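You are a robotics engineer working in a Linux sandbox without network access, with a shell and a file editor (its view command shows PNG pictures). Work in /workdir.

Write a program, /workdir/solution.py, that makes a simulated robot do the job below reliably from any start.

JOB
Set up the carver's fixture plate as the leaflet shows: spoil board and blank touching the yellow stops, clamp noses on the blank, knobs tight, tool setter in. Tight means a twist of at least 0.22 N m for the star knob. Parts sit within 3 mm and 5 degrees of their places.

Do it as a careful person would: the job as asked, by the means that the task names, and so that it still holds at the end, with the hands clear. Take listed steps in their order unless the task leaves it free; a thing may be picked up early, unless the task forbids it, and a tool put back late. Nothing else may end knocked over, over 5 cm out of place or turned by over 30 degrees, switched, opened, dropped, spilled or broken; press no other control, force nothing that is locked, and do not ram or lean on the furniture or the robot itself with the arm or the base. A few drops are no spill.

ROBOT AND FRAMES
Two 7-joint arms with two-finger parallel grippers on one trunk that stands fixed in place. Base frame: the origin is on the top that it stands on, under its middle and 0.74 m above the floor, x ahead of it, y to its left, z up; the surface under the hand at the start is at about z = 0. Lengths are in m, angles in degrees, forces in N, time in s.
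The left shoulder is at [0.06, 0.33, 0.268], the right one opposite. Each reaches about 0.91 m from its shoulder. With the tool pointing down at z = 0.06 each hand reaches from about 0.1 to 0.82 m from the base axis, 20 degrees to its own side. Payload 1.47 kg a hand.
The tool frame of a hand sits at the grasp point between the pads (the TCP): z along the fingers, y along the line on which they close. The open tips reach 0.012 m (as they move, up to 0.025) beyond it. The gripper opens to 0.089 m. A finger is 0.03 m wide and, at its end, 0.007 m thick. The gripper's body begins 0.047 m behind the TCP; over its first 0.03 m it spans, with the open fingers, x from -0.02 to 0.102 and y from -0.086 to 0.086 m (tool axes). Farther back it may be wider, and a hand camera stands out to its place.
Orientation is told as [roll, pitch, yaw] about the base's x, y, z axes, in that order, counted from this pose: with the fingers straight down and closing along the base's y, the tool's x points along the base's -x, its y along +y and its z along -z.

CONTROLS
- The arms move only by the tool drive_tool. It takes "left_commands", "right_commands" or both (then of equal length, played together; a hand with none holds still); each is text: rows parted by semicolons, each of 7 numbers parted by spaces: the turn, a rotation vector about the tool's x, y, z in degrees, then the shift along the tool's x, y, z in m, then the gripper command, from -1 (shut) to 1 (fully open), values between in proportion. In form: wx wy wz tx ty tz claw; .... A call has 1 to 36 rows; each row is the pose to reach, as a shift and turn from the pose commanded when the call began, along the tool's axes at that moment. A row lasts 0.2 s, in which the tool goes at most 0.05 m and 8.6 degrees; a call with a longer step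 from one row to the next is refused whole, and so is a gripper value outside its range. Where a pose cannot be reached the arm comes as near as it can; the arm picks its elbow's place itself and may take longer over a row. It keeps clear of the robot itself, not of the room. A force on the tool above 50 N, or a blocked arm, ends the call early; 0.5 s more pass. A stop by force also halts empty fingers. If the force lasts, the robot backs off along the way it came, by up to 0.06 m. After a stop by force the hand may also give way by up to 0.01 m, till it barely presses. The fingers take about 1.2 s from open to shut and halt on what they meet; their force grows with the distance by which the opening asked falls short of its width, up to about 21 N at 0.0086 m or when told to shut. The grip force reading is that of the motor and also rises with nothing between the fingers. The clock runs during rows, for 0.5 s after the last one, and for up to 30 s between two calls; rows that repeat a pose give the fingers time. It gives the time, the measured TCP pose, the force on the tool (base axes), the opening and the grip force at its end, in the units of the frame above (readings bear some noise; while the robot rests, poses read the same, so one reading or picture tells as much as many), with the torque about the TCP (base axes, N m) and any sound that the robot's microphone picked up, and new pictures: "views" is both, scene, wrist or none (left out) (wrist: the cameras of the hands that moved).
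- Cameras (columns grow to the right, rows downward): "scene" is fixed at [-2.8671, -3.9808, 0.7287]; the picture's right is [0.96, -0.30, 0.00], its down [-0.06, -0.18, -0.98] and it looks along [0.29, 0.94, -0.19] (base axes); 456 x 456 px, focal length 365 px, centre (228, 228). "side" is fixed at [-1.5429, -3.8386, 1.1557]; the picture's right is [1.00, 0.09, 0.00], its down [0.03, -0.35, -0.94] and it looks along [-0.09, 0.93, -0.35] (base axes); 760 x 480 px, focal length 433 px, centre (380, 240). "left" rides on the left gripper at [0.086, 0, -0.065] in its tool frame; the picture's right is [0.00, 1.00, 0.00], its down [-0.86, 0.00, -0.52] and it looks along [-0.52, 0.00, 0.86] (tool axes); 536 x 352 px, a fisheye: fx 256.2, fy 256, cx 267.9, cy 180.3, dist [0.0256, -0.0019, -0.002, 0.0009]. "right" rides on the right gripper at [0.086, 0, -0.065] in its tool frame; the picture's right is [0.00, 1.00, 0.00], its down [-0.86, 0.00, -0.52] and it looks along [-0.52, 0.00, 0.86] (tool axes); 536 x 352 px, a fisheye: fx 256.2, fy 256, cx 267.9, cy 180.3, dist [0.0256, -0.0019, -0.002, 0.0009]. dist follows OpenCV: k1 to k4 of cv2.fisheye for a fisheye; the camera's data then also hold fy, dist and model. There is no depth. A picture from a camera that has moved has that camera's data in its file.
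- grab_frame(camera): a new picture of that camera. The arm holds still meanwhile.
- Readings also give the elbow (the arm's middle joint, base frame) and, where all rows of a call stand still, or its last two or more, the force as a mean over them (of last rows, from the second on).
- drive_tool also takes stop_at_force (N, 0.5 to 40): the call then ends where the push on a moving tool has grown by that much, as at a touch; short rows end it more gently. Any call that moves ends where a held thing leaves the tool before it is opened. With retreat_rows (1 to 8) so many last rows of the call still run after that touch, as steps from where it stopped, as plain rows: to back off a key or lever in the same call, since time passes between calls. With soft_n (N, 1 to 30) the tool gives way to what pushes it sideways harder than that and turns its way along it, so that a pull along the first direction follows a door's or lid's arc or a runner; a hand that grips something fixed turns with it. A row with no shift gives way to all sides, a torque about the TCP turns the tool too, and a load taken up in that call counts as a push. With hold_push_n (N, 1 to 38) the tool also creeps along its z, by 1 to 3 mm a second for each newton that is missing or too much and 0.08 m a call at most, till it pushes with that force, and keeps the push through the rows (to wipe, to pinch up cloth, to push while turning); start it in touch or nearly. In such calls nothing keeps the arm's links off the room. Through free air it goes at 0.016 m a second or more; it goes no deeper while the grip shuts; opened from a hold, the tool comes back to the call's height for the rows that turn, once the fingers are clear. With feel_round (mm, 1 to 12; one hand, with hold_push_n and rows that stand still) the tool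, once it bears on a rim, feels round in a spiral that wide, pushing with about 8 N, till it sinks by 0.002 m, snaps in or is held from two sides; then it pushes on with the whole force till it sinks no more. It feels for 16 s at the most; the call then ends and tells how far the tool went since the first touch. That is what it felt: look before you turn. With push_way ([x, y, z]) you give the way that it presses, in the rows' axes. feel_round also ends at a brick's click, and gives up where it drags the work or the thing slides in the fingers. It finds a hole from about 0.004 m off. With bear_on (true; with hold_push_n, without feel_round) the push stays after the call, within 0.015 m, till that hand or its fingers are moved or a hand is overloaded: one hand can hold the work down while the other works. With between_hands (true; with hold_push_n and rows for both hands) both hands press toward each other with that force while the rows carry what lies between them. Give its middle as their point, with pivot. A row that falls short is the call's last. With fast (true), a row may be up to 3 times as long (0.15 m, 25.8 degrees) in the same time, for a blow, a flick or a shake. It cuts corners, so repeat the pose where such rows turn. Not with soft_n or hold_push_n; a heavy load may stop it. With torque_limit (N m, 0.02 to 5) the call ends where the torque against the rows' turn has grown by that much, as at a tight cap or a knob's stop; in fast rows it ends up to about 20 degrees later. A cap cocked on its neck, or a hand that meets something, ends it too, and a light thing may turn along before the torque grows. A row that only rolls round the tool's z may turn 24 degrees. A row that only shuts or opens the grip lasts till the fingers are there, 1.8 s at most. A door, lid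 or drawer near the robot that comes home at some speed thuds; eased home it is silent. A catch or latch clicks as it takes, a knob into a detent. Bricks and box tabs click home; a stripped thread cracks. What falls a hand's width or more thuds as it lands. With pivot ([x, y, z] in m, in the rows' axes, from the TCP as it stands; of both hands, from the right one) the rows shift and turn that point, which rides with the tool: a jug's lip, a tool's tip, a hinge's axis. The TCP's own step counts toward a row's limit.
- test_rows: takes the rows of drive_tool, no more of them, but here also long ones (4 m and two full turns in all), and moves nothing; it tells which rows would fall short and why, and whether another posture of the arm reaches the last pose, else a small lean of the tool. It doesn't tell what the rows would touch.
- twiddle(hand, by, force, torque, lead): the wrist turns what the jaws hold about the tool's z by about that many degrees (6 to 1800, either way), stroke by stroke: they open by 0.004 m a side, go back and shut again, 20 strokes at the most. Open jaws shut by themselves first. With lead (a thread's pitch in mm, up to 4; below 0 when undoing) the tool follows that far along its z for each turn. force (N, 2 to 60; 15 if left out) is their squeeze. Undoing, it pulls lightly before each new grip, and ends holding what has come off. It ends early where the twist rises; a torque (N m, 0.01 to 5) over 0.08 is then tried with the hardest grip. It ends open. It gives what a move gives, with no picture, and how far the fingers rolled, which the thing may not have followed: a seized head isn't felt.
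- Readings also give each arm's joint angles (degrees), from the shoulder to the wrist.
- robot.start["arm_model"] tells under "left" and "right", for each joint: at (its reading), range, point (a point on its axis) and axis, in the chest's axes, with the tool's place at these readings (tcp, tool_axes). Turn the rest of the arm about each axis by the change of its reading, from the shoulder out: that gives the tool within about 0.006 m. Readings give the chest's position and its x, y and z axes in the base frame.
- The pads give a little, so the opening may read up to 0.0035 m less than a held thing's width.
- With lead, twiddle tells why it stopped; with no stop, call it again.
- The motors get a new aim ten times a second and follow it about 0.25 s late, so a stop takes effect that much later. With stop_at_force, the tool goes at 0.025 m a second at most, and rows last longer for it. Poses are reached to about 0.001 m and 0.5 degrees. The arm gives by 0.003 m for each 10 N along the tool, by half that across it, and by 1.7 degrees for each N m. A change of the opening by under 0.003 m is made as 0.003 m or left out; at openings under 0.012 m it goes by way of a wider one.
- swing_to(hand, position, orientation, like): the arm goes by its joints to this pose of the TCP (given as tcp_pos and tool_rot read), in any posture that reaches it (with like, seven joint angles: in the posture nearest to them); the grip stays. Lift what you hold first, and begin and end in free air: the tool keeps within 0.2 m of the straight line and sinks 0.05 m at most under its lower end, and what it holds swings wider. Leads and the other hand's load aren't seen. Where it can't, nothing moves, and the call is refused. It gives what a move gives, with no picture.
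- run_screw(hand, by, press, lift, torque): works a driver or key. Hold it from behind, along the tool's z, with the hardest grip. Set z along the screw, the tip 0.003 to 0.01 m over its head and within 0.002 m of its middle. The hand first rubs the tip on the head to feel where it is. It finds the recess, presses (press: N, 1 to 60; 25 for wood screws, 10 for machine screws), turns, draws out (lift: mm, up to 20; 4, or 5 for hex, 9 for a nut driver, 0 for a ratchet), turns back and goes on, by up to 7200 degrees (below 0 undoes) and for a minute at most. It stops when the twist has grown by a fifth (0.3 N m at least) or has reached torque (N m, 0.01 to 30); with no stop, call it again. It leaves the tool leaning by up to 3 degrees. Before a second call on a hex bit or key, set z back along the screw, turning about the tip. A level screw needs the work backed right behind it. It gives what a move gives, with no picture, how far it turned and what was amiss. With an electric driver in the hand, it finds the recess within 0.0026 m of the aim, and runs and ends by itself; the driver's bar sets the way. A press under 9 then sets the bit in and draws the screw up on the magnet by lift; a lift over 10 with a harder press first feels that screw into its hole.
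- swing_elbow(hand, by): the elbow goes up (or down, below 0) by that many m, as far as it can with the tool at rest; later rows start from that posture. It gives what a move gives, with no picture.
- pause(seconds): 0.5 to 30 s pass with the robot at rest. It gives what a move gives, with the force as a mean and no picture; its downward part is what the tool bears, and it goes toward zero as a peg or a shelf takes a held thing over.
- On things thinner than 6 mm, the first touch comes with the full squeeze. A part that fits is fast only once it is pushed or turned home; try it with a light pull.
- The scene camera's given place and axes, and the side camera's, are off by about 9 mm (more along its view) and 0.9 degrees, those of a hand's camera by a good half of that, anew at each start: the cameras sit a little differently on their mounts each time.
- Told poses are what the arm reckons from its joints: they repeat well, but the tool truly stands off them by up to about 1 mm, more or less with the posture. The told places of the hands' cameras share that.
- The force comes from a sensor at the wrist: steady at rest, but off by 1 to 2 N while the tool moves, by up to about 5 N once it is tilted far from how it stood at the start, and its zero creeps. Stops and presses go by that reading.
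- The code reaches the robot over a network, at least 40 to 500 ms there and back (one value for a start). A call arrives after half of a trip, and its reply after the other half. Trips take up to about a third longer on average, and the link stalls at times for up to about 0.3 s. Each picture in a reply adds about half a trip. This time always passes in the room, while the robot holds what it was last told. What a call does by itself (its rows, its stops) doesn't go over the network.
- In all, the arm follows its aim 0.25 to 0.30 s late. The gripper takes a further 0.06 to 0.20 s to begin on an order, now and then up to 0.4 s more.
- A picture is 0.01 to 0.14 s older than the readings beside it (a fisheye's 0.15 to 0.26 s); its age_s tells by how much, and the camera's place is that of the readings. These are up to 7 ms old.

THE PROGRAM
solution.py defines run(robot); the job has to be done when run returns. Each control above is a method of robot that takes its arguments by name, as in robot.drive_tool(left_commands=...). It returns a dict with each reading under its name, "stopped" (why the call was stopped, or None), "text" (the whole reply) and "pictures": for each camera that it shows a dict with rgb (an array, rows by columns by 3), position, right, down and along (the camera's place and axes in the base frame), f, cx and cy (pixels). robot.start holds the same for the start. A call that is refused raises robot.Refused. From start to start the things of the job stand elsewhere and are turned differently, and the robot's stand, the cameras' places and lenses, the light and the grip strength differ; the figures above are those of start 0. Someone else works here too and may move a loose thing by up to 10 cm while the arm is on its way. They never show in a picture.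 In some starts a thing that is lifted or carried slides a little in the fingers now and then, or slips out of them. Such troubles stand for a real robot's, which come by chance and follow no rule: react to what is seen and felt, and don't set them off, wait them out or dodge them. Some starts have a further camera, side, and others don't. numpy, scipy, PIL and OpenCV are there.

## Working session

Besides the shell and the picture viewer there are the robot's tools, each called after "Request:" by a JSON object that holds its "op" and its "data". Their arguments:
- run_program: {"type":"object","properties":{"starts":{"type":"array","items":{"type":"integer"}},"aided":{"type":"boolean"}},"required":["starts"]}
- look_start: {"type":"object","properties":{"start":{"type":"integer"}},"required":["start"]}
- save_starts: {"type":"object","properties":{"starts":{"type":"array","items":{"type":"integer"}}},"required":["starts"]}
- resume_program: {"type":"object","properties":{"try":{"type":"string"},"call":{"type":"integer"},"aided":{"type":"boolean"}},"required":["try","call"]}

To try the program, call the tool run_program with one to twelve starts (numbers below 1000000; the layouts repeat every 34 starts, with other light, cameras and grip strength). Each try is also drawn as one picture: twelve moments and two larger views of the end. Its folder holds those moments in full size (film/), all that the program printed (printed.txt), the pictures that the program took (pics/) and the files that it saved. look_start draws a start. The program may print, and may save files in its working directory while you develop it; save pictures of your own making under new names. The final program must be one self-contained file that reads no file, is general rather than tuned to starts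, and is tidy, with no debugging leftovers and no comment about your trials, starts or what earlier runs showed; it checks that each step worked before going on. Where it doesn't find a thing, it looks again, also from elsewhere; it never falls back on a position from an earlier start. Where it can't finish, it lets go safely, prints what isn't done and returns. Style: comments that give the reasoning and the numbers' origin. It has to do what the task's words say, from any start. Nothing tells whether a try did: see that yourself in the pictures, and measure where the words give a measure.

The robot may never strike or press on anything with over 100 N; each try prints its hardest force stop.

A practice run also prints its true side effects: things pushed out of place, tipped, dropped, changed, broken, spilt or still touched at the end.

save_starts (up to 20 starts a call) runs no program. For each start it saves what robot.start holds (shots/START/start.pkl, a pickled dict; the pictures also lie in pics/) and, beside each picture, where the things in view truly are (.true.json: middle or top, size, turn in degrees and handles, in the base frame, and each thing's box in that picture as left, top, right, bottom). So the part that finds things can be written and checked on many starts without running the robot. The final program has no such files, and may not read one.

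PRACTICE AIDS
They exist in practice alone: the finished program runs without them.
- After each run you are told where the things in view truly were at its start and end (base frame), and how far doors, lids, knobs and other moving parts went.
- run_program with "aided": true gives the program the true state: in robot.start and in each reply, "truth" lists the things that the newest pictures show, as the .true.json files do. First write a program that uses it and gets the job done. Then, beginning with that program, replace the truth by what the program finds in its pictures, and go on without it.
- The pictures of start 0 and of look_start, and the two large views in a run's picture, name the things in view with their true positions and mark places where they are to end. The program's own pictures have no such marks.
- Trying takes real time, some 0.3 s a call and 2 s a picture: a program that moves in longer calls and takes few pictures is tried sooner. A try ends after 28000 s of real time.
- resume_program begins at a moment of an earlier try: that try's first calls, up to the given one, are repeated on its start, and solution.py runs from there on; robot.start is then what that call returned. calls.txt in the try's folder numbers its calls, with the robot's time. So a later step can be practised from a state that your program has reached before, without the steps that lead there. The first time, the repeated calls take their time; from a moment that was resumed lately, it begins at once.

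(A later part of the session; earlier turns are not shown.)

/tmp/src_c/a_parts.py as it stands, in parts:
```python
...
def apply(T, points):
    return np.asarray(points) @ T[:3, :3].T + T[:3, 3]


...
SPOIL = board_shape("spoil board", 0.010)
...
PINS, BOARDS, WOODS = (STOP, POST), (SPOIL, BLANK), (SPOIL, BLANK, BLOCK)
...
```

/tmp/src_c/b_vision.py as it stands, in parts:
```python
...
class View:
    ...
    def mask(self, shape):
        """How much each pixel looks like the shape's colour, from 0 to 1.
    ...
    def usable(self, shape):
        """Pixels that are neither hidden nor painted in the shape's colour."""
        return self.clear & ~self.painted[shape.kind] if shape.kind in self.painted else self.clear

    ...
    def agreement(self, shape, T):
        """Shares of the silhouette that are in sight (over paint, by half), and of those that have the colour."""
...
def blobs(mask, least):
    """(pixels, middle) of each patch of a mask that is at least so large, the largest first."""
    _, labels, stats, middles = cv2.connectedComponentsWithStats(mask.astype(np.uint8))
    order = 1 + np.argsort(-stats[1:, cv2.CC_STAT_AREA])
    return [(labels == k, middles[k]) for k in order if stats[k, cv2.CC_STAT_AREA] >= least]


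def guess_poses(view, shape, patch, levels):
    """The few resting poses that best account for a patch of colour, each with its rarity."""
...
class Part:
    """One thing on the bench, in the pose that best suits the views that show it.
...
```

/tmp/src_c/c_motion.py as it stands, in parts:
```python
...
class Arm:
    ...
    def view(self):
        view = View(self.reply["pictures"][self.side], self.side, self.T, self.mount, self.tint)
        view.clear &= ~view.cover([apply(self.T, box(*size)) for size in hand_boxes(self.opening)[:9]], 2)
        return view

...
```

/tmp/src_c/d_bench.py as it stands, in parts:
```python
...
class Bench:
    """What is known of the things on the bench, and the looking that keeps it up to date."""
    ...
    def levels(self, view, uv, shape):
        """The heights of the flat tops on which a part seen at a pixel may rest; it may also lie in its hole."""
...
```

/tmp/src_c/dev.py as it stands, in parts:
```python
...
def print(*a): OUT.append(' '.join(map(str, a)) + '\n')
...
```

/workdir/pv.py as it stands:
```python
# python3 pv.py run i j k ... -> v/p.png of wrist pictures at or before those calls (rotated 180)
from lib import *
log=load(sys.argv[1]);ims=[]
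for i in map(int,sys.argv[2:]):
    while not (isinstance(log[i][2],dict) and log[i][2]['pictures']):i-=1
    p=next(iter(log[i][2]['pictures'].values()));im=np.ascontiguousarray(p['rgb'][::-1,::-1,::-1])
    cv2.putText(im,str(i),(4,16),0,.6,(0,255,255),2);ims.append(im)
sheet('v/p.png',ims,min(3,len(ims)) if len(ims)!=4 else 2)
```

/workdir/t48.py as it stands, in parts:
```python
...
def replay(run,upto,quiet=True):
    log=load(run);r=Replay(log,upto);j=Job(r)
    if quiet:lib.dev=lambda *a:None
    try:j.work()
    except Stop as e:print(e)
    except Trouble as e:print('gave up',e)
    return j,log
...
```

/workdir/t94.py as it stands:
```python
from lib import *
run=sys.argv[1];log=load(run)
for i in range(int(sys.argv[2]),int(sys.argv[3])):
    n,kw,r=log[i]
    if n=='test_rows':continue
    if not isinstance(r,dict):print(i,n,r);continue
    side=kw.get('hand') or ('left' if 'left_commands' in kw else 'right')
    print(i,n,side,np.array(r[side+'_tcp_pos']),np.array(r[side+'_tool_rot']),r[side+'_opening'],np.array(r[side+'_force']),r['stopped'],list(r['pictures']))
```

Request:
{"op": "run_program", "data": {"starts": [550,551,552,553,554,555,556,557]}}

```text
start 550: the program ran to its end; ended at 1148 s after 385 calls; force stops 0; side effects: none; picture: runs/049_start550/film.png
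truly, at the start (base frame, m): yellow stop middle [0.174, 0.247, 0.018], turned 16.0 degrees; red heel post middle [0.476, 0.3, 0.021], turned 48.0 degrees; blue strap clamp middle [0.525, -0.173, 0.005], turned -96.0 degrees; yellow stop middle [0.532, 0.575, 0.018], turned -29.0 degrees; red heel post middle [0.61, 0.441, 0.021], turned -145.0 degrees; blue strap clamp middle [0.145, -0.034, 0.005], turned -143.0 degrees; yellow stop middle [0.225, 0.542, 0.018], turned 14.0 degrees; red heel post middle [0.265, 0.588, 0.021], turned -178.0 degrees; blue strap clamp middle [0.152, 0.055, 0.005], turned 105.0 degrees; spoil board middle [0.134, 0.511, 0.005], turned 99.0 degrees; thick carving blank middle [0.346, 0.487, 0.009], turned -90.0 degrees; green tool setter middle [0.31, -0.169, 0.016], turned -71.0 degrees; star knob middle [0.29, -0.107, 0.012], turned -9.0 degrees; star knob middle [0.277, -0.234, 0.012], turned 109.0 degrees; star knob middle [0.478, -0.241, 0.012], turned 169.0 degrees; drilled post block middle [0.453, 0.473, 0.01], turned -90.0 degrees
truly, at the end (base frame, m): yellow stop middle [0.37, 0.149, 0.023], turned -2.0 degrees; red heel post middle [0.245, 0.15, 0.026], turned -52.0 degrees; blue strap clamp middle [0.274, 0.15, 0.051], turned -90.0 degrees; red heel post middle [0.245, 0.246, 0.026], turned 158.0 degrees; blue strap clamp middle [0.274, 0.245, 0.051], turned -90.0 degrees; yellow stop middle [0.37, 0.249, 0.023], turned -101.0 degrees; red heel post middle [0.421, 0.198, 0.026], turned 15.0 degrees; blue strap clamp middle [0.392, 0.198, 0.051], turned 90.0 degrees; spoil board middle [0.334, 0.199, 0.023], turned 90.0 degrees; thick carving blank middle [0.334, 0.198, 0.037], turned -90.0 degrees; green tool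 setter middle [0.403, 0.09, 0.026], turned -91.0 degrees; star knob middle [0.383, 0.198, 0.067], turned 166.0 degrees; star knob middle [0.283, 0.15, 0.067], turned -65.0 degrees; star knob middle [0.283, 0.246, 0.067], turned -80.0 degrees
The fixture is set up.
calls 386 cpu 33

start 551: the program ran to its end; ended at 1232 s after 389 calls; force stops 0; side effects: none; picture: runs/049_start551/film.png
truly, at the start (base frame, m): yellow stop middle [0.18, 0.275, 0.018], turned -3.0 degrees; red heel post middle [0.521, 0.375, 0.021], turned -147.0 degrees; blue strap clamp middle [0.327, -0.397, 0.005], turned 128.0 degrees; yellow stop middle [0.329, 0.43, 0.018], turned -92.0 degrees; red heel post middle [0.549, 0.253, 0.021], turned -101.0 degrees; blue strap clamp middle [0.157, -0.256, 0.005], turned 76.0 degrees; yellow stop middle [0.489, 0.119, 0.018], turned 89.0 degrees; red heel post middle [0.473, -0.031, 0.021], turned 60.0 degrees; blue strap clamp middle [0.187, -0.466, 0.005], turned -71.0 degrees; spoil board middle [0.146, 0.168, 0.005], turned 18.0 degrees; thick carving blank middle [0.358, 0.285, 0.009], turned -90.0 degrees; green tool setter middle [0.165, -0.178, 0.016], turned 31.0 degrees; star knob middle [0.454, -0.177, 0.012], turned 1.0 degrees; star knob middle [0.436, -0.273, 0.012], turned 151.0 degrees; star knob middle [0.28, -0.249, 0.012], turned -96.0 degrees; leaflet middle [0.613, -0.046, 0.133], turned -91.0 degrees
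truly, at the end (base frame, m): yellow stop middle [0.37, 0.048, 0.023], turned -33.0 degrees; red heel post middle [0.421, -0.002, 0.026], turned 142.0 degrees; blue strap clamp middle [0.273, 0.046, 0.051], turned -90.0 degrees; yellow stop middle [0.333, 0.097, 0.023], turned -127.0 degrees; red heel post middle [0.245, 0.046, 0.026], turned 98.0 degrees; blue strap clamp middle [0.392, -0.002, 0.051], turned 90.0 degrees; yellow stop middle [0.37, -0.052, 0.023], turned 79.0 degrees; red heel post middle [0.245, -0.05, 0.026], turned 28.0 degrees; blue strap clamp middle [0.275, -0.05, 0.051], turned -89.0 degrees; spoil board middle [0.334, -0.001, 0.023], turned 90.0 degrees; thick carving blank middle [0.334, -0.002, 0.037], turned -90.0 degrees; green tool setter middle [0.403, -0.11, 0.026], turned -13.0 degrees; star knob middle [0.283, 0.046, 0.067], turned 122.0 degrees; star knob middle [0.283, -0.05, 0.067], turned -29.0 degrees; star knob middle [0.383, -0.002, 0.067], turned 48.0 degrees
The fixture is set up.
calls 390 cpu 34

start 552: the program ran to its end; ended at 1481 s after 479 calls; force stops 0; side effects: none; picture: runs/049_start552/film.png
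truly, at the start (base frame, m): yellow stop middle [0.159, 0.202, 0.018], turned 51.0 degrees; red heel post middle [0.339, 0.407, 0.021], turned -87.0 degrees; blue strap clamp middle [0.181, -0.409, 0.005], turned 140.0 degrees; yellow stop middle [0.463, 0.46, 0.018], turned 124.0 degrees; red heel post middle [0.536, 0.378, 0.011], turned -8.0 degrees; blue strap clamp middle [0.361, -0.495, 0.005], turned -49.0 degrees; yellow stop middle [0.466, 0.389, 0.018], turned -129.0 degrees; red heel post middle [0.18, 0.152, 0.021], turned 97.0 degrees; blue strap clamp middle [0.394, -0.213, 0.005], turned -53.0 degrees; spoil board middle [0.267, 0.266, 0.005], turned -90.0 degrees; thick carving blank middle [0.38, 0.278, 0.009], turned -109.0 degrees; green tool setter middle [0.349, -0.32, 0.016], turned -35.0 degrees; star knob middle [0.297, -0.226, 0.012], turned 36.0 degrees; star knob middle [0.457, -0.312, 0.012], turned 107.0 degrees; star knob middle [0.14, -0.208, 0.012], turned -55.0 degrees; leaflet middle [0.609, -0.107, 0.133], turned -87.0 degrees
truly, at the end (base frame, m): yellow stop middle [0.37, -0.051, 0.023], turned 53.0 degrees; red heel post middle [0.421, -0.002, 0.026], turned 176.0 degrees; blue strap clamp middle [0.274, -0.05, 0.051], turned -90.0 degrees; yellow stop middle [0.333, 0.097, 0.023], turned 53.0 degrees; blue strap clamp middle [0.274, 0.046, 0.051], turned -89.0 degrees; yellow stop middle [0.37, 0.049, 0.023], turned 34.0 degrees; red heel post middle [0.245, 0.046, 0.026], turned 19.0 degrees; blue strap clamp middle [0.392, -0.003, 0.051], turned 90.0 degrees; spoil board middle [0.334, -0.001, 0.023], turned -90.0 degrees; thick carving blank middle [0.334, -0.002, 0.037], turned -90.0 degrees; green tool setter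 middle [0.404, -0.109, 0.026], turned -26.0 degrees; star knob middle [0.383, -0.002, 0.067], turned -149.0 degrees; star knob middle [0.283, 0.046, 0.067], turned -120.0 degrees; star knob middle [0.283, -0.05, 0.067], turned 54.0 degrees
[92] REFUSED swing_to it found no way there; nothing moved
spoil board: there is no room to set it down as it is held.
The fixture is set up.
calls 480 cpu 41

start 553: the program ran to its end; ended at 1380 s after 458 calls; force stops 0; side effects: none; picture: runs/049_start553/film.png
truly, at the start (base frame, m): yellow stop middle [0.282, 0.478, 0.018], turned -88.0 degrees; red heel post middle [0.365, 0.526, 0.021], turned 118.0 degrees; blue strap clamp middle [0.473, 0.059, 0.005], turned -3.0 degrees; red heel post middle [0.114, 0.259, 0.021], turned -60.0 degrees; blue strap clamp middle [0.427, -0.242, 0.005], turned 66.0 degrees; yellow stop middle [0.552, 0.37, 0.018], turned 87.0 degrees; red heel post middle [0.199, 0.298, 0.021], turned -155.0 degrees; spoil board middle [0.272, 0.352, 0.005], turned -88.0 degrees; thick carving blank middle [0.354, 0.385, 0.009], turned -87.0 degrees; green tool setter middle [0.444, -0.085, 0.016], turned 160.0 degrees; star knob middle [0.224, -0.108, 0.012], turned -46.0 degrees; star knob middle [0.364, -0.126, 0.012], turned 165.0 degrees; drilled post block middle [0.453, 0.373, 0.01], turned -90.0 degrees
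truly, at the end (base frame, m): yellow stop middle [0.37, 0.148, 0.023], turned -152.0 degrees; red heel post middle [0.421, 0.098, 0.026], turned 162.0 degrees; blue strap clamp middle [0.274, 0.145, 0.051], turned -90.0 degrees; yellow stop middle [0.37, 0.048, 0.023], turned -124.0 degrees; red heel post middle [0.245, 0.05, 0.026], turned -166.0 degrees; blue strap clamp middle [0.274, 0.049, 0.051], turned -90.0 degrees; red heel post middle [0.245, 0.146, 0.026], turned 164.0 degrees; blue strap clamp middle [0.393, 0.098, 0.051], turned 90.0 degrees; spoil board middle [0.334, 0.098, 0.023], turned 90.0 degrees; thick carving blank middle [0.334, 0.098, 0.037], turned -90.0 degrees; green tool setter middle [0.403, -0.01, 0.026], turned 176.0 degrees; star knob middle [0.383, 0.098, 0.067], turned 27.0 degrees; star knob middle [0.283, 0.146, 0.067], turned -16.0 degrees; star knob middle [0.283, 0.05, 0.067], turned 119.0 degrees
red heel post: there is no room to set it down as it is held.
The fixture is set up.
calls 459 cpu 49

start 554: the program ran to its end; ended at 1359 s after 490 calls; force stops 0; side effects: none; picture: runs/049_start554/film.png
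truly, at the start (base frame, m): yellow stop middle [0.584, 0.189, 0.018], turned -169.0 degrees; red heel post middle [0.545, 0.129, 0.021], turned -126.0 degrees; blue strap clamp middle [0.334, -0.345, 0.005], turned -70.0 degrees; yellow stop middle [0.086, -0.024, 0.018], turned 5.0 degrees; red heel post middle [0.47, -0.07, 0.021], turned 36.0 degrees; blue strap clamp middle [0.143, -0.104, 0.005], turned -120.0 degrees; yellow stop middle [0.536, 0.324, 0.018], turned -65.0 degrees; red heel post middle [0.143, 0.016, 0.021], turned -116.0 degrees; blue strap clamp middle [0.574, -0.417, 0.005], turned 65.0 degrees; spoil board middle [0.163, 0.19, 0.005], turned 80.0 degrees; thick carving blank middle [0.291, 0.187, 0.009], turned -87.0 degrees; green tool setter middle [0.175, -0.312, 0.016], turned 22.0 degrees; star knob middle [0.485, -0.433, 0.012], turned 88.0 degrees; star knob middle [0.231, -0.416, 0.012], turned -26.0 degrees; star knob middle [0.33, -0.482, 0.012], turned 145.0 degrees; drilled post block middle [0.453, 0.173, 0.01], turned -90.0 degrees
truly, at the end (base frame, m): yellow stop middle [0.333, -0.003, 0.023], turned 119.0 degrees; red heel post middle [0.421, -0.101, 0.026], turned 155.0 degrees; blue strap clamp middle [0.275, -0.053, 0.051], turned -90.0 degrees; yellow stop middle [0.37, -0.152, 0.023], turned -82.0 degrees; red heel post middle [0.245, -0.15, 0.026], turned 87.0 degrees; blue strap clamp middle [0.392, -0.101, 0.051], turned 90.0 degrees; yellow stop middle [0.37, -0.052, 0.023], turned -162.0 degrees; red heel post middle [0.245, -0.054, 0.026], turned -174.0 degrees; blue strap clamp middle [0.274, -0.15, 0.051], turned -90.0 degrees; spoil board middle [0.334, -0.102, 0.023], turned -90.0 degrees; thick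 carving blank middle [0.334, -0.102, 0.037], turned -90.0 degrees; green tool setter middle [0.403, -0.209, 0.026], turned 5.0 degrees; star knob middle [0.383, -0.102, 0.067], turned 16.0 degrees; star knob middle [0.283, -0.15, 0.067], turned 99.0 degrees; star knob middle [0.283, -0.054, 0.067], turned 10.0 degrees
yellow stop: there is no room to set it down as it is held.
spoil board: the hand met something on its way down.
spoil board: the hand met something on its way down.
strap clamp: the right arm finds no free way.
strap clamp: the right arm finds no free way.
The fixture is set up.
calls 491 cpu 54

start 555: the program ran to its end; ended at 1348 s after 433 calls; force stops 0; side effects: none; picture: runs/049_start555/film.png
truly, at the start (base frame, m): yellow stop middle [0.097, 0.196, 0.018], turned 4.0 degrees; red heel post middle [0.49, 0.448, 0.021], turned -110.0 degrees; blue strap clamp middle [0.426, -0.042, 0.005], turned 180.0 degrees; yellow stop middle [0.475, 0.366, 0.018], turned -75.0 degrees; red heel post middle [0.396, 0.554, 0.021], turned 140.0 degrees; blue strap clamp middle [0.383, -0.258, 0.005], turned -26.0 degrees; yellow stop middle [0.111, 0.24, 0.018], turned -83.0 degrees; red heel post middle [0.444, 0.12, 0.021], turned 23.0 degrees; blue strap clamp middle [0.127, -0.06, 0.005], turned -73.0 degrees; spoil board middle [0.072, 0.476, 0.005], turned -18.0 degrees; thick carving blank middle [0.308, 0.435, 0.009], turned -93.0 degrees; green tool setter middle [0.315, -0.238, 0.016], turned 168.0 degrees; star knob middle [0.175, -0.186, 0.012], turned 24.0 degrees; star knob middle [0.252, -0.076, 0.012], turned -27.0 degrees; star knob middle [0.429, -0.142, 0.012], turned 48.0 degrees; leaflet middle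 [0.572, 0.118, 0.133], turned -90.0 degrees
truly, at the end (base frame, m): yellow stop middle [0.32, 0.098, 0.023], turned 21.0 degrees; red heel post middle [0.195, 0.196, 0.026], turned -132.0 degrees; blue strap clamp middle [0.342, 0.148, 0.051], turned 90.0 degrees; yellow stop middle [0.283, 0.247, 0.023], turned -180.0 degrees; red heel post middle [0.371, 0.148, 0.026], turned 91.0 degrees; blue strap clamp middle [0.224, 0.196, 0.051], turned -90.0 degrees; yellow stop middle [0.32, 0.198, 0.023], turned 6.0 degrees; red heel post middle [0.195, 0.1, 0.026], turned 16.0 degrees; blue strap clamp middle [0.223, 0.1, 0.051], turned -89.0 degrees; spoil board middle [0.284, 0.148, 0.023], turned 90.0 degrees; thick carving blank middle [0.284, 0.148, 0.037], turned 90.0 degrees; green tool setter middle [0.354, 0.04, 0.026], turned -45.0 degrees; star knob middle [0.233, 0.1, 0.067], turned 161.0 degrees; star knob middle [0.333, 0.148, 0.067], turned 62.0 degrees; star knob middle [0.233, 0.196, 0.067], turned -134.0 degrees
spoil board: the hand met something on its way down.
spoil board: the hand met something on its way down.
The fixture is set up.
calls 434 cpu 38

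start 556: the program ran to its end; ended at 1473 s after 507 calls; force stops 0; side effects: none; picture: runs/049_start556/film.png
truly, at the start (base frame, m): yellow stop middle [0.331, 0.477, 0.018], turned -31.0 degrees; red heel post middle [0.198, 0.308, 0.021], turned -177.0 degrees; blue strap clamp middle [0.043, -0.103, 0.005], turned -97.0 degrees; yellow stop middle [0.514, 0.318, 0.018], turned -162.0 degrees; red heel post middle [0.165, 0.379, 0.011], turned -63.0 degrees; blue strap clamp middle [0.431, -0.047, 0.005], turned -27.0 degrees; yellow stop middle [0.157, 0.096, 0.018], turned -163.0 degrees; red heel post middle [0.424, 0.181, 0.021], turned 20.0 degrees; blue strap clamp middle [0.351, -0.265, 0.005], turned 153.0 degrees; spoil board middle [0.062, 0.168, 0.005], turned -121.0 degrees; thick carving blank middle [0.289, 0.329, 0.009], turned -91.0 degrees; green tool setter middle [0.35, -0.169, 0.016], turned -152.0 degrees; star knob middle [0.221, -0.311, 0.012], turned 58.0 degrees; star knob middle [0.225, -0.16, 0.012], turned -20.0 degrees; star knob middle [0.095, -0.202, 0.012], turned -105.0 degrees; leaflet middle [0.581, 0.045, 0.133], turned -89.0 degrees
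truly, at the end (base frame, m): yellow stop middle [0.283, 0.147, 0.023], turned -115.0 degrees; red heel post middle [0.195, 0.096, 0.026], turned -176.0 degrees; blue strap clamp middle [0.342, 0.048, 0.051], turned 90.0 degrees; yellow stop middle [0.32, 0.099, 0.023], turned -9.0 degrees; red heel post middle [0.195, 0.0, 0.026], turned -83.0 degrees; blue strap clamp middle [0.223, 0.095, 0.051], turned -90.0 degrees; yellow stop middle [0.32, -0.002, 0.023], turned 169.0 degrees; red heel post middle [0.37, 0.049, 0.026], turned -77.0 degrees; blue strap clamp middle [0.224, 0.0, 0.051], turned -90.0 degrees; spoil board middle [0.284, 0.048, 0.023], turned -90.0 degrees; thick carving blank middle [0.284, 0.048, 0.037], turned -90.0 degrees; green tool setter middle [0.353, -0.06, 0.026], turned -87.0 degrees; star knob middle [0.233, 0.096, 0.067], turned -124.0 degrees; star knob middle [0.333, 0.048, 0.067], turned 168.0 degrees; star knob middle [0.233, 0.0, 0.067], turned -4.0 degrees
spoil board: the fingers met something beside it.
red heel post: the left arm finds no free way.
red heel post: the left arm finds no free way.
red heel post: the left arm finds no free way.
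The fixture is set up.
calls 508 cpu 60

start 557: the program ran to its end; ended at 1227 s after 426 calls; force stops 0; side effects: none; picture: runs/049_start557/film.png
truly, at the start (base frame, m): yellow stop middle [0.479, -0.017, 0.018], turned -153.0 degrees; red heel post middle [0.518, 0.209, 0.021], turned 13.0 degrees; blue strap clamp middle [0.166, -0.091, 0.005], turned 157.0 degrees; yellow stop middle [0.154, 0.096, 0.018], turned -10.0 degrees; red heel post middle [0.272, 0.214, 0.021], turned -159.0 degrees; blue strap clamp middle [0.162, -0.248, 0.005], turned -144.0 degrees; yellow stop middle [0.224, 0.082, 0.018], turned 43.0 degrees; red heel post middle [0.501, 0.311, 0.021], turned -29.0 degrees; blue strap clamp middle [0.32, -0.386, 0.005], turned -36.0 degrees; spoil board middle [0.115, 0.179, 0.005], turned 0.0 degrees; thick carving blank middle [0.349, 0.219, 0.009], turned -91.0 degrees; green tool setter middle [0.312, -0.472, 0.016], turned -73.0 degrees; star knob middle [0.415, -0.58, 0.012], turned 175.0 degrees; star knob middle [0.233, -0.514, 0.012], turned 151.0 degrees; star knob middle [0.509, -0.46, 0.012], turned -130.0 degrees; leaflet middle [0.609, -0.157, 0.133], turned -91.0 degrees
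truly, at the end (base frame, m): yellow stop middle [0.37, -0.152, 0.023], turned -146.0 degrees; red heel post middle [0.421, -0.102, 0.026], turned 2.0 degrees; blue strap clamp middle [0.392, -0.102, 0.051], turned 90.0 degrees; yellow stop middle [0.37, -0.052, 0.023], turned -33.0 degrees; red heel post middle [0.245, -0.15, 0.026], turned -156.0 degrees; blue strap clamp middle [0.274, -0.15, 0.051], turned -90.0 degrees; yellow stop middle [0.333, -0.003, 0.023], turned 47.0 degrees; red heel post middle [0.245, -0.054, 0.026], turned -167.0 degrees; blue strap clamp middle [0.274, -0.054, 0.051], turned -90.0 degrees; spoil board middle [0.334, -0.102, 0.023], turned -90.0 degrees; thick carving blank middle [0.334, -0.102, 0.037], turned -90.0 degrees; green tool setter middle [0.404, -0.21, 0.026], turned 92.0 degrees; star knob middle [0.283, -0.15, 0.067], turned -18.0 degrees; star knob middle [0.283, -0.054, 0.067], turned 46.0 degrees; star knob middle [0.383, -0.102, 0.067], turned -175.0 degrees
The fixture is set up.
calls 427 cpu 39
```

```bash
cd /workdir && export OMP_NUM_THREADS=1 && for r in 554 555; do grep -B3 -A3 "met something" runs/049_start$r/dev.txt | cut -c1-170; python3 t94.py 049_start$r 100 200 | grep -B3 -A2 "stopped" | cut -c1-210; echo; done; grep -B2 -A2 "no free way" runs/049_start556/dev.txt runs/049_start554/dev.txt -h| cut -c1-170
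```

```text
[137] in hand [0.03 0.04 0.8 ] 0.4419 0.0775 0.0606 
[137] plate [-0.202  0.104 -0.002]
[140] board [ 0.02  0.33 -0.72]
spoil board: the hand met something on its way down.
spoil board: the hand met something on its way down.
[165] grip spoil board right tilt 0 open 0.0561 at [ 0.322 -0.134  0.023] fit [-1.28  0.03  0.32] 0.1321 0.95 0.99432105 q [70, -1, -30, 155, -2, 26, -48]
[169] in hand [1.38 0.18 1.58] 0.2149 0.112 0.0438 
[169] plate [0.013 0.077 0.135]
112 swing_to left [ 0.3699 -0.1509  0.1496] [ 0.   0.1 44.6] 0.016 [ 0.   0.  -0.2] None []
113 drive_tool left [ 0.3688 -0.152   0.1494] [-0.1  0.1 44.6] 0.016 [-0.2  0.2 -0.5] None ['left']
115 drive_tool left [ 0.3695 -0.1524  0.0667] [-0.1  0.1 44.6] 0.016 [ 0.1 -0.2 -0.3] None []
116 drive_tool left [ 0.3692 -0.1522  0.0494] [ 0.   0.1 44.6] 0.016 [-0.3  0.1  0.5] stopped in row 19 (left hand): the force on the tool changed by as much as was asked; the commanded pose now lies on the row
117 drive_tool left [ 0.3692 -0.1522  0.0494] [ 0.   0.1 44.6] 0.0235 [-0.2 -0.2 -0.1] None []
118 drive_tool left [ 0.3686 -0.1517  0.1303] [ 0.   0.1 44.6] 0.0235 [ 0.1  0.1 -0.3] None []
--
136 swing_to right [ 0.331  -0.0849  0.1339] [-0.2 15.1 90.4] 0.0561 [-0.2 -0.3 -0.8] None []
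137 drive_tool right [ 0.3309 -0.085   0.1344] [-0.2 15.  90.4] 0.0561 [ 0.2 -0.3 -0.7] None ['right']
139 drive_tool right [ 0.3309 -0.085   0.0509] [ 0.3 15.  90. ] 0.0561 [-0.1 -0.3 -0.5] None []
140 drive_tool right [ 0.3308 -0.0846  0.0461] [-0.1 14.8 89.9] 0.0561 [ 0.  -0.1  0.4] stopped in row 10 (right hand): the force on the tool changed by as much as was asked; the commanded pose now lies on the 
141 drive_tool right [ 0.3308 -0.0846  0.0461] [-0.1 14.9 89.9] 0.0645 [-0.3 -0.3  0.1] None []
142 drive_tool right [ 0.3306 -0.0851  0.1289] [-0.2 14.8 89.9] 0.0645 [ 0.  -0.4  0. ] None []
143 drive_tool right [ 0.3308 -0.0851  0.1287] [-0.2 14.9 89.9] 0.0 [ 0.  -0.5  0.1] None []
144 swing_to right [ 0.335  -0.2168  0.1308] [ 0.  -3.  90.2] 0.0 [-0.1  0.2  0.1] None []
146 drive_tool right [ 0.3346 -0.2158  0.0531] [ 0.  -2.9 90.2] 0.0 [-0.2 -0.3  0.4] stopped in row 18 (right hand): the force on the tool changed by as much as was asked; the commanded pose now lies on the row
147 drive_tool right [ 0.3346 -0.2158  0.131 ] [-0.1 -2.9 90.2] 0.0 [-0.3  0.  -0.3] None []
148 drive_tool right [ 0.3347 -0.2158  0.1308] [ 0.  -2.9 90.2] 0.0399 [-0.2  0.  -0.2] None []
149 drive_tool right [ 0.3347 -0.2158  0.1308] [ 0.  -2.9 90.2] 0.0399 [-0.1 -0.1 -0.2] None ['right']
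150 drive_tool right [ 0.3347 -0.2158  0.1308] [ 0.  -2.9 90.2] 0.0 [-0.2  0.1 -0.1] None []
151 swing_to right [ 0.335  -0.216   0.1308] [ -0.1   3.1 -89.9] 0.0 [-0.3  0.   0. ] None []
153 drive_tool right [ 0.336  -0.2166  0.0531] [  0.2   3.2 -89.4] 0.0 [-0.1 -0.3  0.6] stopped in row 18 (right hand): the force on the tool changed by as much as was asked; the commanded pose now lies on the 
154 drive_tool right [ 0.3349 -0.2168  0.1308] [  0.3   3.2 -89.4] 0.0 [-0.4  0.  -0.2] None []
155 drive_tool right [ 0.3351 -0.2166  0.1306] [  0.2   2.9 -89.4] 0.0399 [-0.4 -0.1  0.1] None []
--
168 swing_to right [ 0.3311 -0.0785  0.1294] [  0.    0.  -89.6] 0.0561 [-0.1  0.  -0.8] None []
169 drive_tool right [ 0.3311 -0.0786  0.1292] [  0.    0.  -89.6] 0.0561 [-0.2  0.1 -0.9] None ['right']
171 drive_tool right [ 0.3316 -0.0779  0.0468] [ -0.1   0.6 -90.1] 0.0561 [-0.3  0.  -0.9] None []
172 drive_tool right [ 0.3314 -0.0783  0.0419] [  0.    0.1 -89.6] 0.0561 [-0.7  0.2  0.9] stopped in row 10 (right hand): the force on the tool changed by as much as was asked; the commanded pose now lies on t
173 drive_tool right [ 0.3314 -0.0796  0.0419] [  0.    0.1 -89.6] 0.0645 [-0.3  0.3 -0.4] None []
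174 drive_tool right [ 0.3307 -0.0795  0.1252] [  0.1   0.1 -89.7] 0.0645 [-0.3  0.2 -0.5] None []

[108] in hand [-0.47  0.07  1.01] 0.0024 0.0862 0.1033 
[108] plate [0. 0. 0.]
[111] board [-0.308  0.022 -0.269]
spoil board: the hand met something on its way down.
spoil board: the hand met something on its way down.
[137] grip spoil board left tilt 0 open 0.0562 at [0.269 0.099 0.023] fit [-0.344  0.404  0.533] 0.0677 0.76 0.99723476 q [34, -10, 12, 165, 5, 25, -48]
[141] in hand [-1.02  0.17  1.16] -0.1376 0.2584 0.2423 
[141] plate [-0.354 -0.119  0.153]
107 swing_to left [0.2802 0.146  0.1347] [ -0.2 -30.1  90.3] 0.0562 [ 1.1  0.6 -2.4] None []
108 drive_tool left [0.2804 0.1465 0.1348] [ -0.2 -30.1  90.4] 0.0562 [ 0.9  0.2 -2.6] None ['left']
110 drive_tool left [0.2807 0.1472 0.0538] [  0.3 -30.   90.2] 0.0562 [ 1.   0.1 -2.7] None []
111 drive_tool left [0.2801 0.1469 0.0479] [ -0.2 -30.1  90.4] 0.0562 [ 0.8  0.4 -0.7] stopped in row 9 (left hand): the force on the tool changed by as much as was asked; the commanded pose now lies on the row
112 drive_tool left [0.28   0.1469 0.0478] [ -0.2 -30.1  90.4] 0.064 [ 0.8  0.1 -1.8] None []
113 drive_tool left [0.2795 0.1464 0.1311] [ -0.2 -30.   90.4] 0.064 [ 1.1  0.  -2. ] None []
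114 drive_tool left [0.2794 0.1468 0.1303] [ -0.2 -30.   90.3] 0.0 [ 1.   0.1 -1.9] None []
115 swing_to left [0.2841 0.0329 0.1298] [ 0.1 -3.  90.2] 0.0 [ 0.1  0.1 -0.3] None []
117 drive_tool left [0.2837 0.0325 0.0533] [ 0.1 -2.9 90.2] 0.0 [ 0.5 -0.7  0.7] stopped in row 18 (left hand): the force on the tool changed by as much as was asked; the commanded pose now lies on the row's li
118 drive_tool left [0.2832 0.0331 0.131 ] [ 0.  -2.9 90.2] 0.0 [ 0.5  0.2 -0.2] None []
119 drive_tool left [0.2832 0.0331 0.1307] [ 0.1 -2.9 90.2] 0.0402 [ 0.5 -0.1 -0.1] None []
120 drive_tool left [0.2832 0.0331 0.1307] [ 0.1 -2.9 90.2] 0.0402 [ 0.2 -0.1 -0.1] None ['left']
121 drive_tool left [0.2832 0.0331 0.1307] [ 0.1 -2.9 90.2] 0.0 [ 0.4 -0.2 -0.1] None []
122 swing_to left [0.2836 0.0332 0.1307] [-0.1 -2.8 90.2] 0.0 [0.1 0.  0.4] None []
124 drive_tool left [0.2838 0.0331 0.0534] [ 0.  -3.2 90.2] 0.0 [0.5 0.1 1.2] stopped in row 18 (left hand): the force on the tool changed by as much as was asked; the commanded pose now lies on the row's line,
125 drive_tool left [0.2841 0.0334 0.1308] [ 0.  -3.2 90.2] 0.0 [ 0.2  0.  -0.1] None []
126 drive_tool left [0.284  0.0333 0.1304] [ 0.1 -3.2 90.2] 0.0402 [0.3 0.1 0. ] None []
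--
140 swing_to left [0.28   0.1698 0.1288] [-0.1  0.3 90.1] 0.0562 [ 0.  -0.1 -0.7] None []
141 drive_tool left [0.28   0.1694 0.1288] [-0.1  0.3 90.1] 0.0562 [ 0.1 -0.2 -0.8] None ['left']
143 drive_tool left [0.2802 0.17   0.0462] [-0.1  0.2 90.1] 0.0562 [ 0.4  0.1 -0.6] None []
144 drive_tool left [0.281  0.1694 0.0415] [-0.1  0.2 90.1] 0.0562 [-0.1 -0.2  0.7] stopped in row 10 (left hand): the force on the tool changed by as much as was asked; the commanded pose now lies on the row's
145 drive_tool left [0.2808 0.1695 0.0414] [ 0.3  0.4 90.1] 0.064 [ 0.2 -0.2  0.3] None []
146 drive_tool left [0.2801 0.1695 0.1258] [ 0.3  0.4 90.1] 0.064 [0.5 0.1 0.1] None []
--
176 swing_to left [0.2804 0.1711 0.1322] [ 0.   0.5 90.2] 0.0562 [ 0.4  0.3 -1.1] None []
177 drive_tool left [0.2806 0.1713 0.1322] [ 0.   0.5 90.3] 0.0562 [ 0.4  0.  -1. ] None ['left']
179 drive_tool left [0.2803 0.1716 0.0605] [-0.1  0.8 89.8] 0.0562 [ 0.5 -0.1 -0.6] None []
180 drive_tool left [0.2805 0.1714 0.0557] [-0.2  0.6 89.9] 0.0562 [0.3 0.1 0.3] stopped in row 9 (left hand): the force on the tool changed by as much as was asked; the commanded pose now lies on the row's lin
181 drive_tool left [0.2806 0.1715 0.0557] [ 0.2  0.8 89.9] 0.0644 [ 0.3 -0.1 -0.2] None []
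182 drive_tool left [0.2804 0.1704 0.1258] [ 0.1  0.5 89.9] 0.0644 [0.8 0.1 0.1] None []

[299] grip red heel post left tilt 30 open 0.0221 at [0.165 0.379 0.011] fit [-0.8   0.02  0.22] 0.2543 0.87 0.8295634 q [-15, -15, -13, 171, -3, 54, 3]
[304] in hand [-0.121  0.13   0.115] -0.3703 0.0194 0.022 
red heel post: the left arm finds no free way.
red heel post: the left arm finds no free way.
red heel post: the left arm finds no free way.
[328] grip red heel post left tilt 0 open 0.0221 at [0.339 0.508 0.021] fit [1.02 0.18 0.05] 0.1446 0.84 0.91660905 q [-43, -4, 11, 157, 1, 27, -4]
[332] in hand [ 1.08  0.47 -0.97] -2.17 0.1828 0.1493 
--
[331]    check red heel post misfit 0.07 off 0.9 turned 0.0
[331]    check strap clamp misfit 0.14 off 0.9 turned 0.1
strap clamp: the right arm finds no free way.
[343] grip strap clamp right tilt 45 open 0.0239 at [ 0.574 -0.418  0.005] fit [-0.318  0.04   0.081] 0.021 0.95 0.9663909 q [79, 71, -69, 137, 138, 30, -64]
[343]    way up 0.021 0.1773 [-0. -0.  1.] 
strap clamp: the right arm finds no free way.
[350] in hand [-0.433 -0.084  0.676] -0.71 0.0165 0.0128 
[365] grip strap clamp left tilt 0 open 0.0239 at [0.58  0.337 0.005] fit [0.047 0.349 0.057] 0.1132 0.92 0.89875674 q [6, 26, -7, 119, 5, 36, 26]
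```

```bash
cd /workdir && export OMP_NUM_THREADS=1 && python3 pv.py 049_start554 137 149 157 160 163 169 && cp v/p.png v/p1.png && python3 pv.py 049_start555 108 120 127 131 134 141 && python3 -c "
import cv2,numpy as np
cv2.imwrite('v/p.png',np.vstack([cv2.imread('v/p1.png'),cv2.imread('v/p.png')]))"
```

```text
(no output)
```

View /workdir/v/p.png

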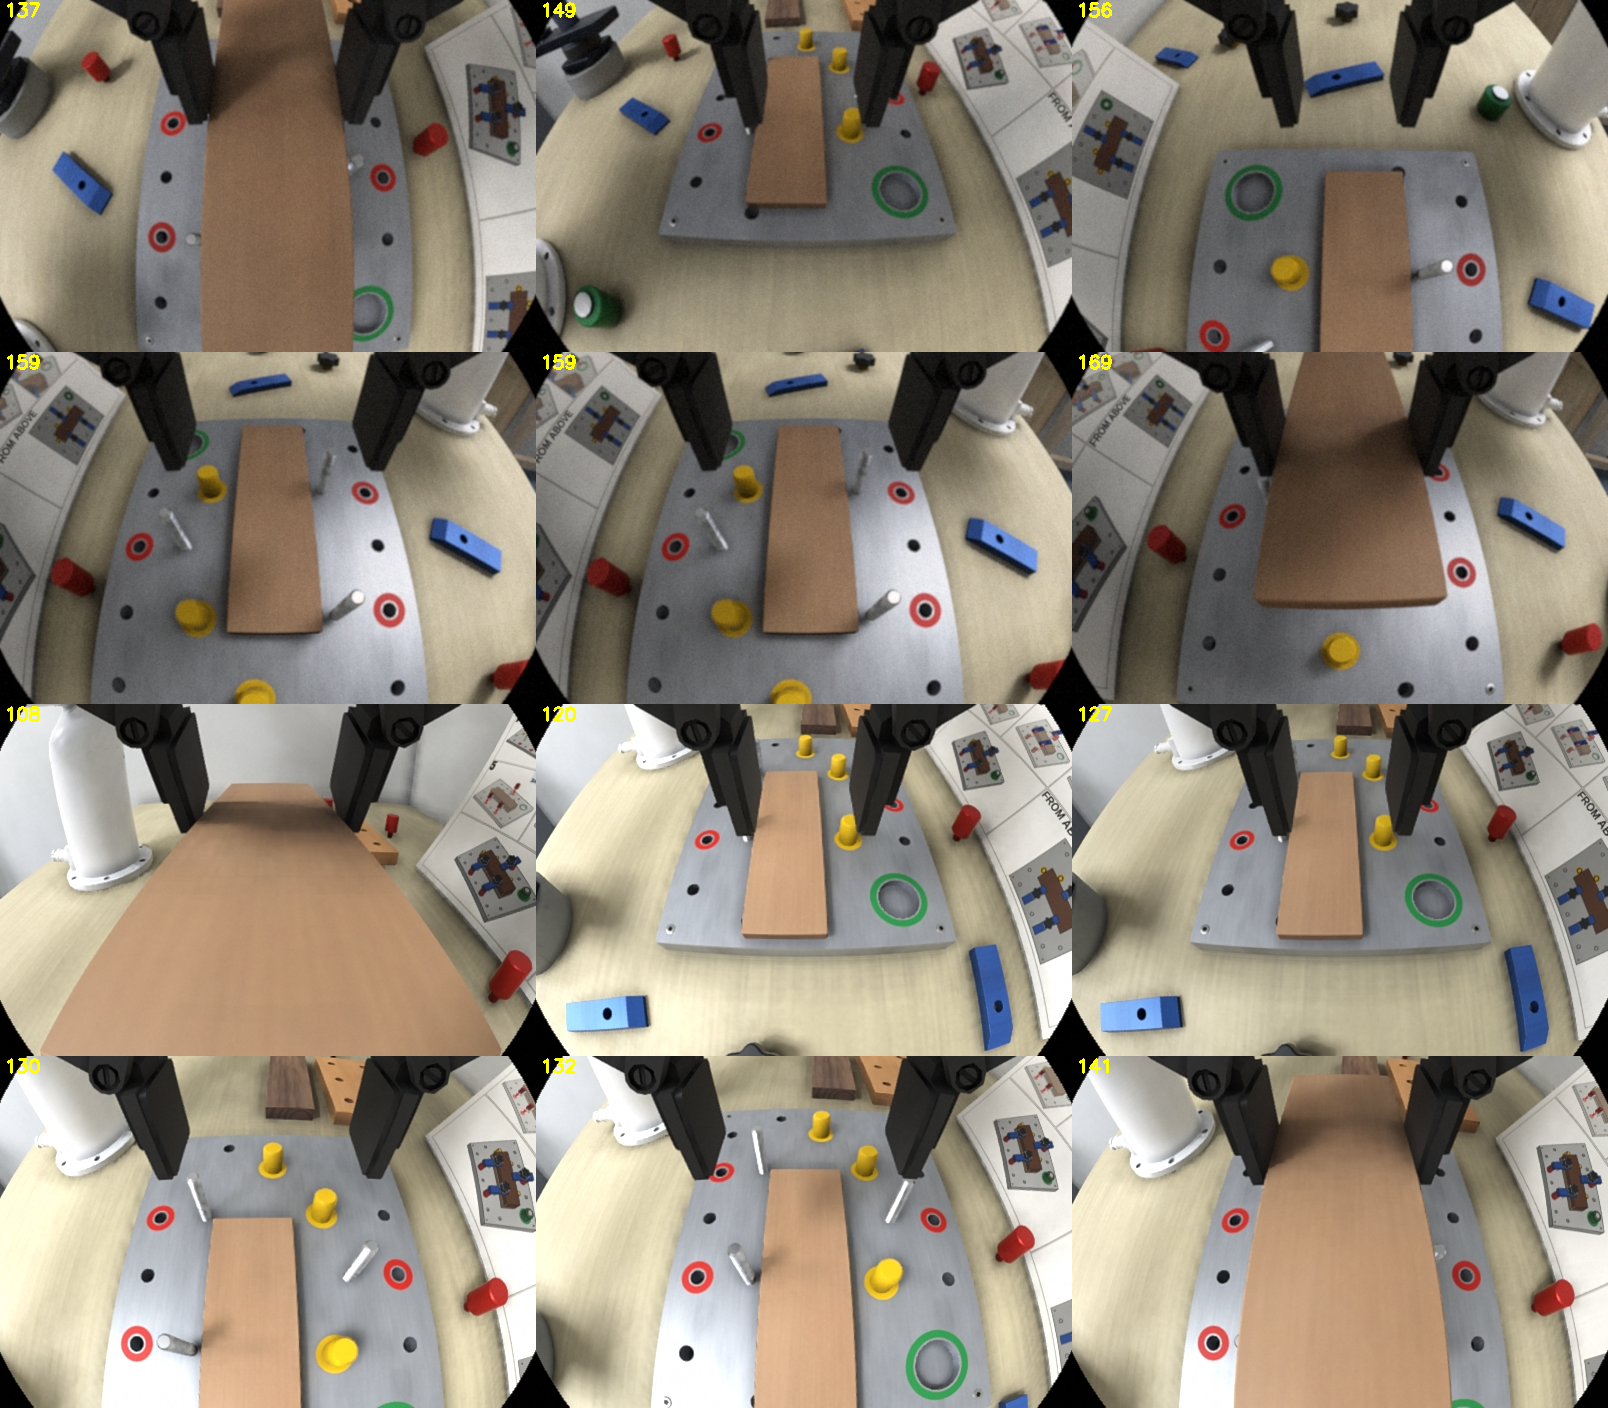

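```bash
cd /workdir && export OMP_NUM_THREADS=1 && cat > t95.py <<'E'
from t48 import *
for run,upto in (('049_start554',150),('049_start555',121)):
    orig=Bench.sightings;keep=[]
    def spy(s,view,colour,settled):
        r=orig(s,view,colour,settled)
        if colour is WOODS:keep.append((view,list(settled),[(p.shape.name,p.middle,round(p.misfit,2)) for p in r]))
        return r
    Bench.sightings=spy
    j,log=replay(run,upto);Bench.sightings=orig
    b=j.bench;view,settled,found=keep[-1]
    print('found',found,'settled',[p.shape.name for p in settled])
    for p in b.parts:
        if p.shape in WOODS:print(p.shape.name,p.middle,p.misfit,view.agreement(p.shape,p.T))
    left=(view.mask(SPOIL)>.5)&view.usable(SPOIL)
    for patch,mid in blobs(left,200):
        g=guess_poses(view,SPOIL,patch,b.levels(view,mid,SPOIL))
        if g:
            p=Part(SPOIL,g,[view]);print(patch.sum(),mid,b.levels(view,mid,SPOIL),p.middle,p.misfit,view.agreement(SPOIL,p.T),[apply(T,SPOIL.middle) for T,_ in g])
    cv2.imwrite(f'v/m{upto}.png',np.hstack([view.rgb[...,::-1],np.dstack([left*255]*3).astype(np.uint8)])[::-1,::-1])
cv2.imwrite('v/p.png',np.vstack([cv2.imread('v/m150.png'),cv2.imread('v/m121.png')]))
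E
python3 t95.py
```

```text
yellow stop: there is no room to set it down as it is held.
spoil board: the hand met something on its way down.
end at 150
found [] settled ['post block', 'blank']
post block [0.4544 0.1727 0.0109] 0.17329270863406931 (np.float64(0.11567796610169491), np.float32(0.97736603))
blank [0.2917 0.1893 0.0096] 0.1344432489336641 (np.float64(0.5782472613458529), np.float32(0.9791536))
spoil board [ 0.3309 -0.1043  0.0222] 0.24550774878725734 (np.float64(1.0), np.float32(0.75158054))
9933 [280.3859 211.0131] [np.float64(0.018)] [ 0.319  -0.1226  0.0231] 0.47152690306140155 (np.float64(0.9393075786362677), np.float32(0.9711493)) [array([ 0.3156, -0.11  ,  0.023 ])]
738 [286.9648 337.0718] [0] [0.2903 0.1874 0.005 ] 0.04734419293497816 (np.float64(0.6607892527287993), np.float32(0.9223782)) [array([0.2906, 0.2224, 0.005 ]), array([0.2502, 0.2093, 0.005 ])]
290 [220.6862 335.8   ] [0] [0.4329 0.1763 0.005 ] 0.14314444252167868 (np.float64(0.21982414068745004), np.float32(0.9907483)) [array([0.4361, 0.1949, 0.005 ])]
spoil board: the hand met something on its way down.
end at 121
found [] settled ['post block', 'blank']
post block [0.4049 0.423  0.0109] 0.3555987001356615 (np.float64(0.07745865970409051), np.float32(1.0))
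blank [0.3079 0.4353 0.0093] 0.22414805916386427 (np.float64(0.7146067415730337), np.float32(0.97671384))
spoil board [0.2801 0.1448 0.0227] 0.10378222946233906 (np.float64(1.0), np.float32(0.70748305))
11890 [283.2048 192.6539] [np.float64(0.018)] [0.2682 0.1119 0.0231] 0.43421556877062484 (np.float64(0.973679400475233), np.float32(0.96441734)) [array([0.2657, 0.1192, 0.023 ])]
1229 [246.2172 335.4955] [0] [0.3073 0.4343 0.005 ] 0.17963615878115913 (np.float64(0.791907514450867), np.float32(0.9568328)) [array([0.3195, 0.4579, 0.005 ]), array([0.3556, 0.4502, 0.005 ]), array([0.3739, 0.4418, 0.005 ])]
```

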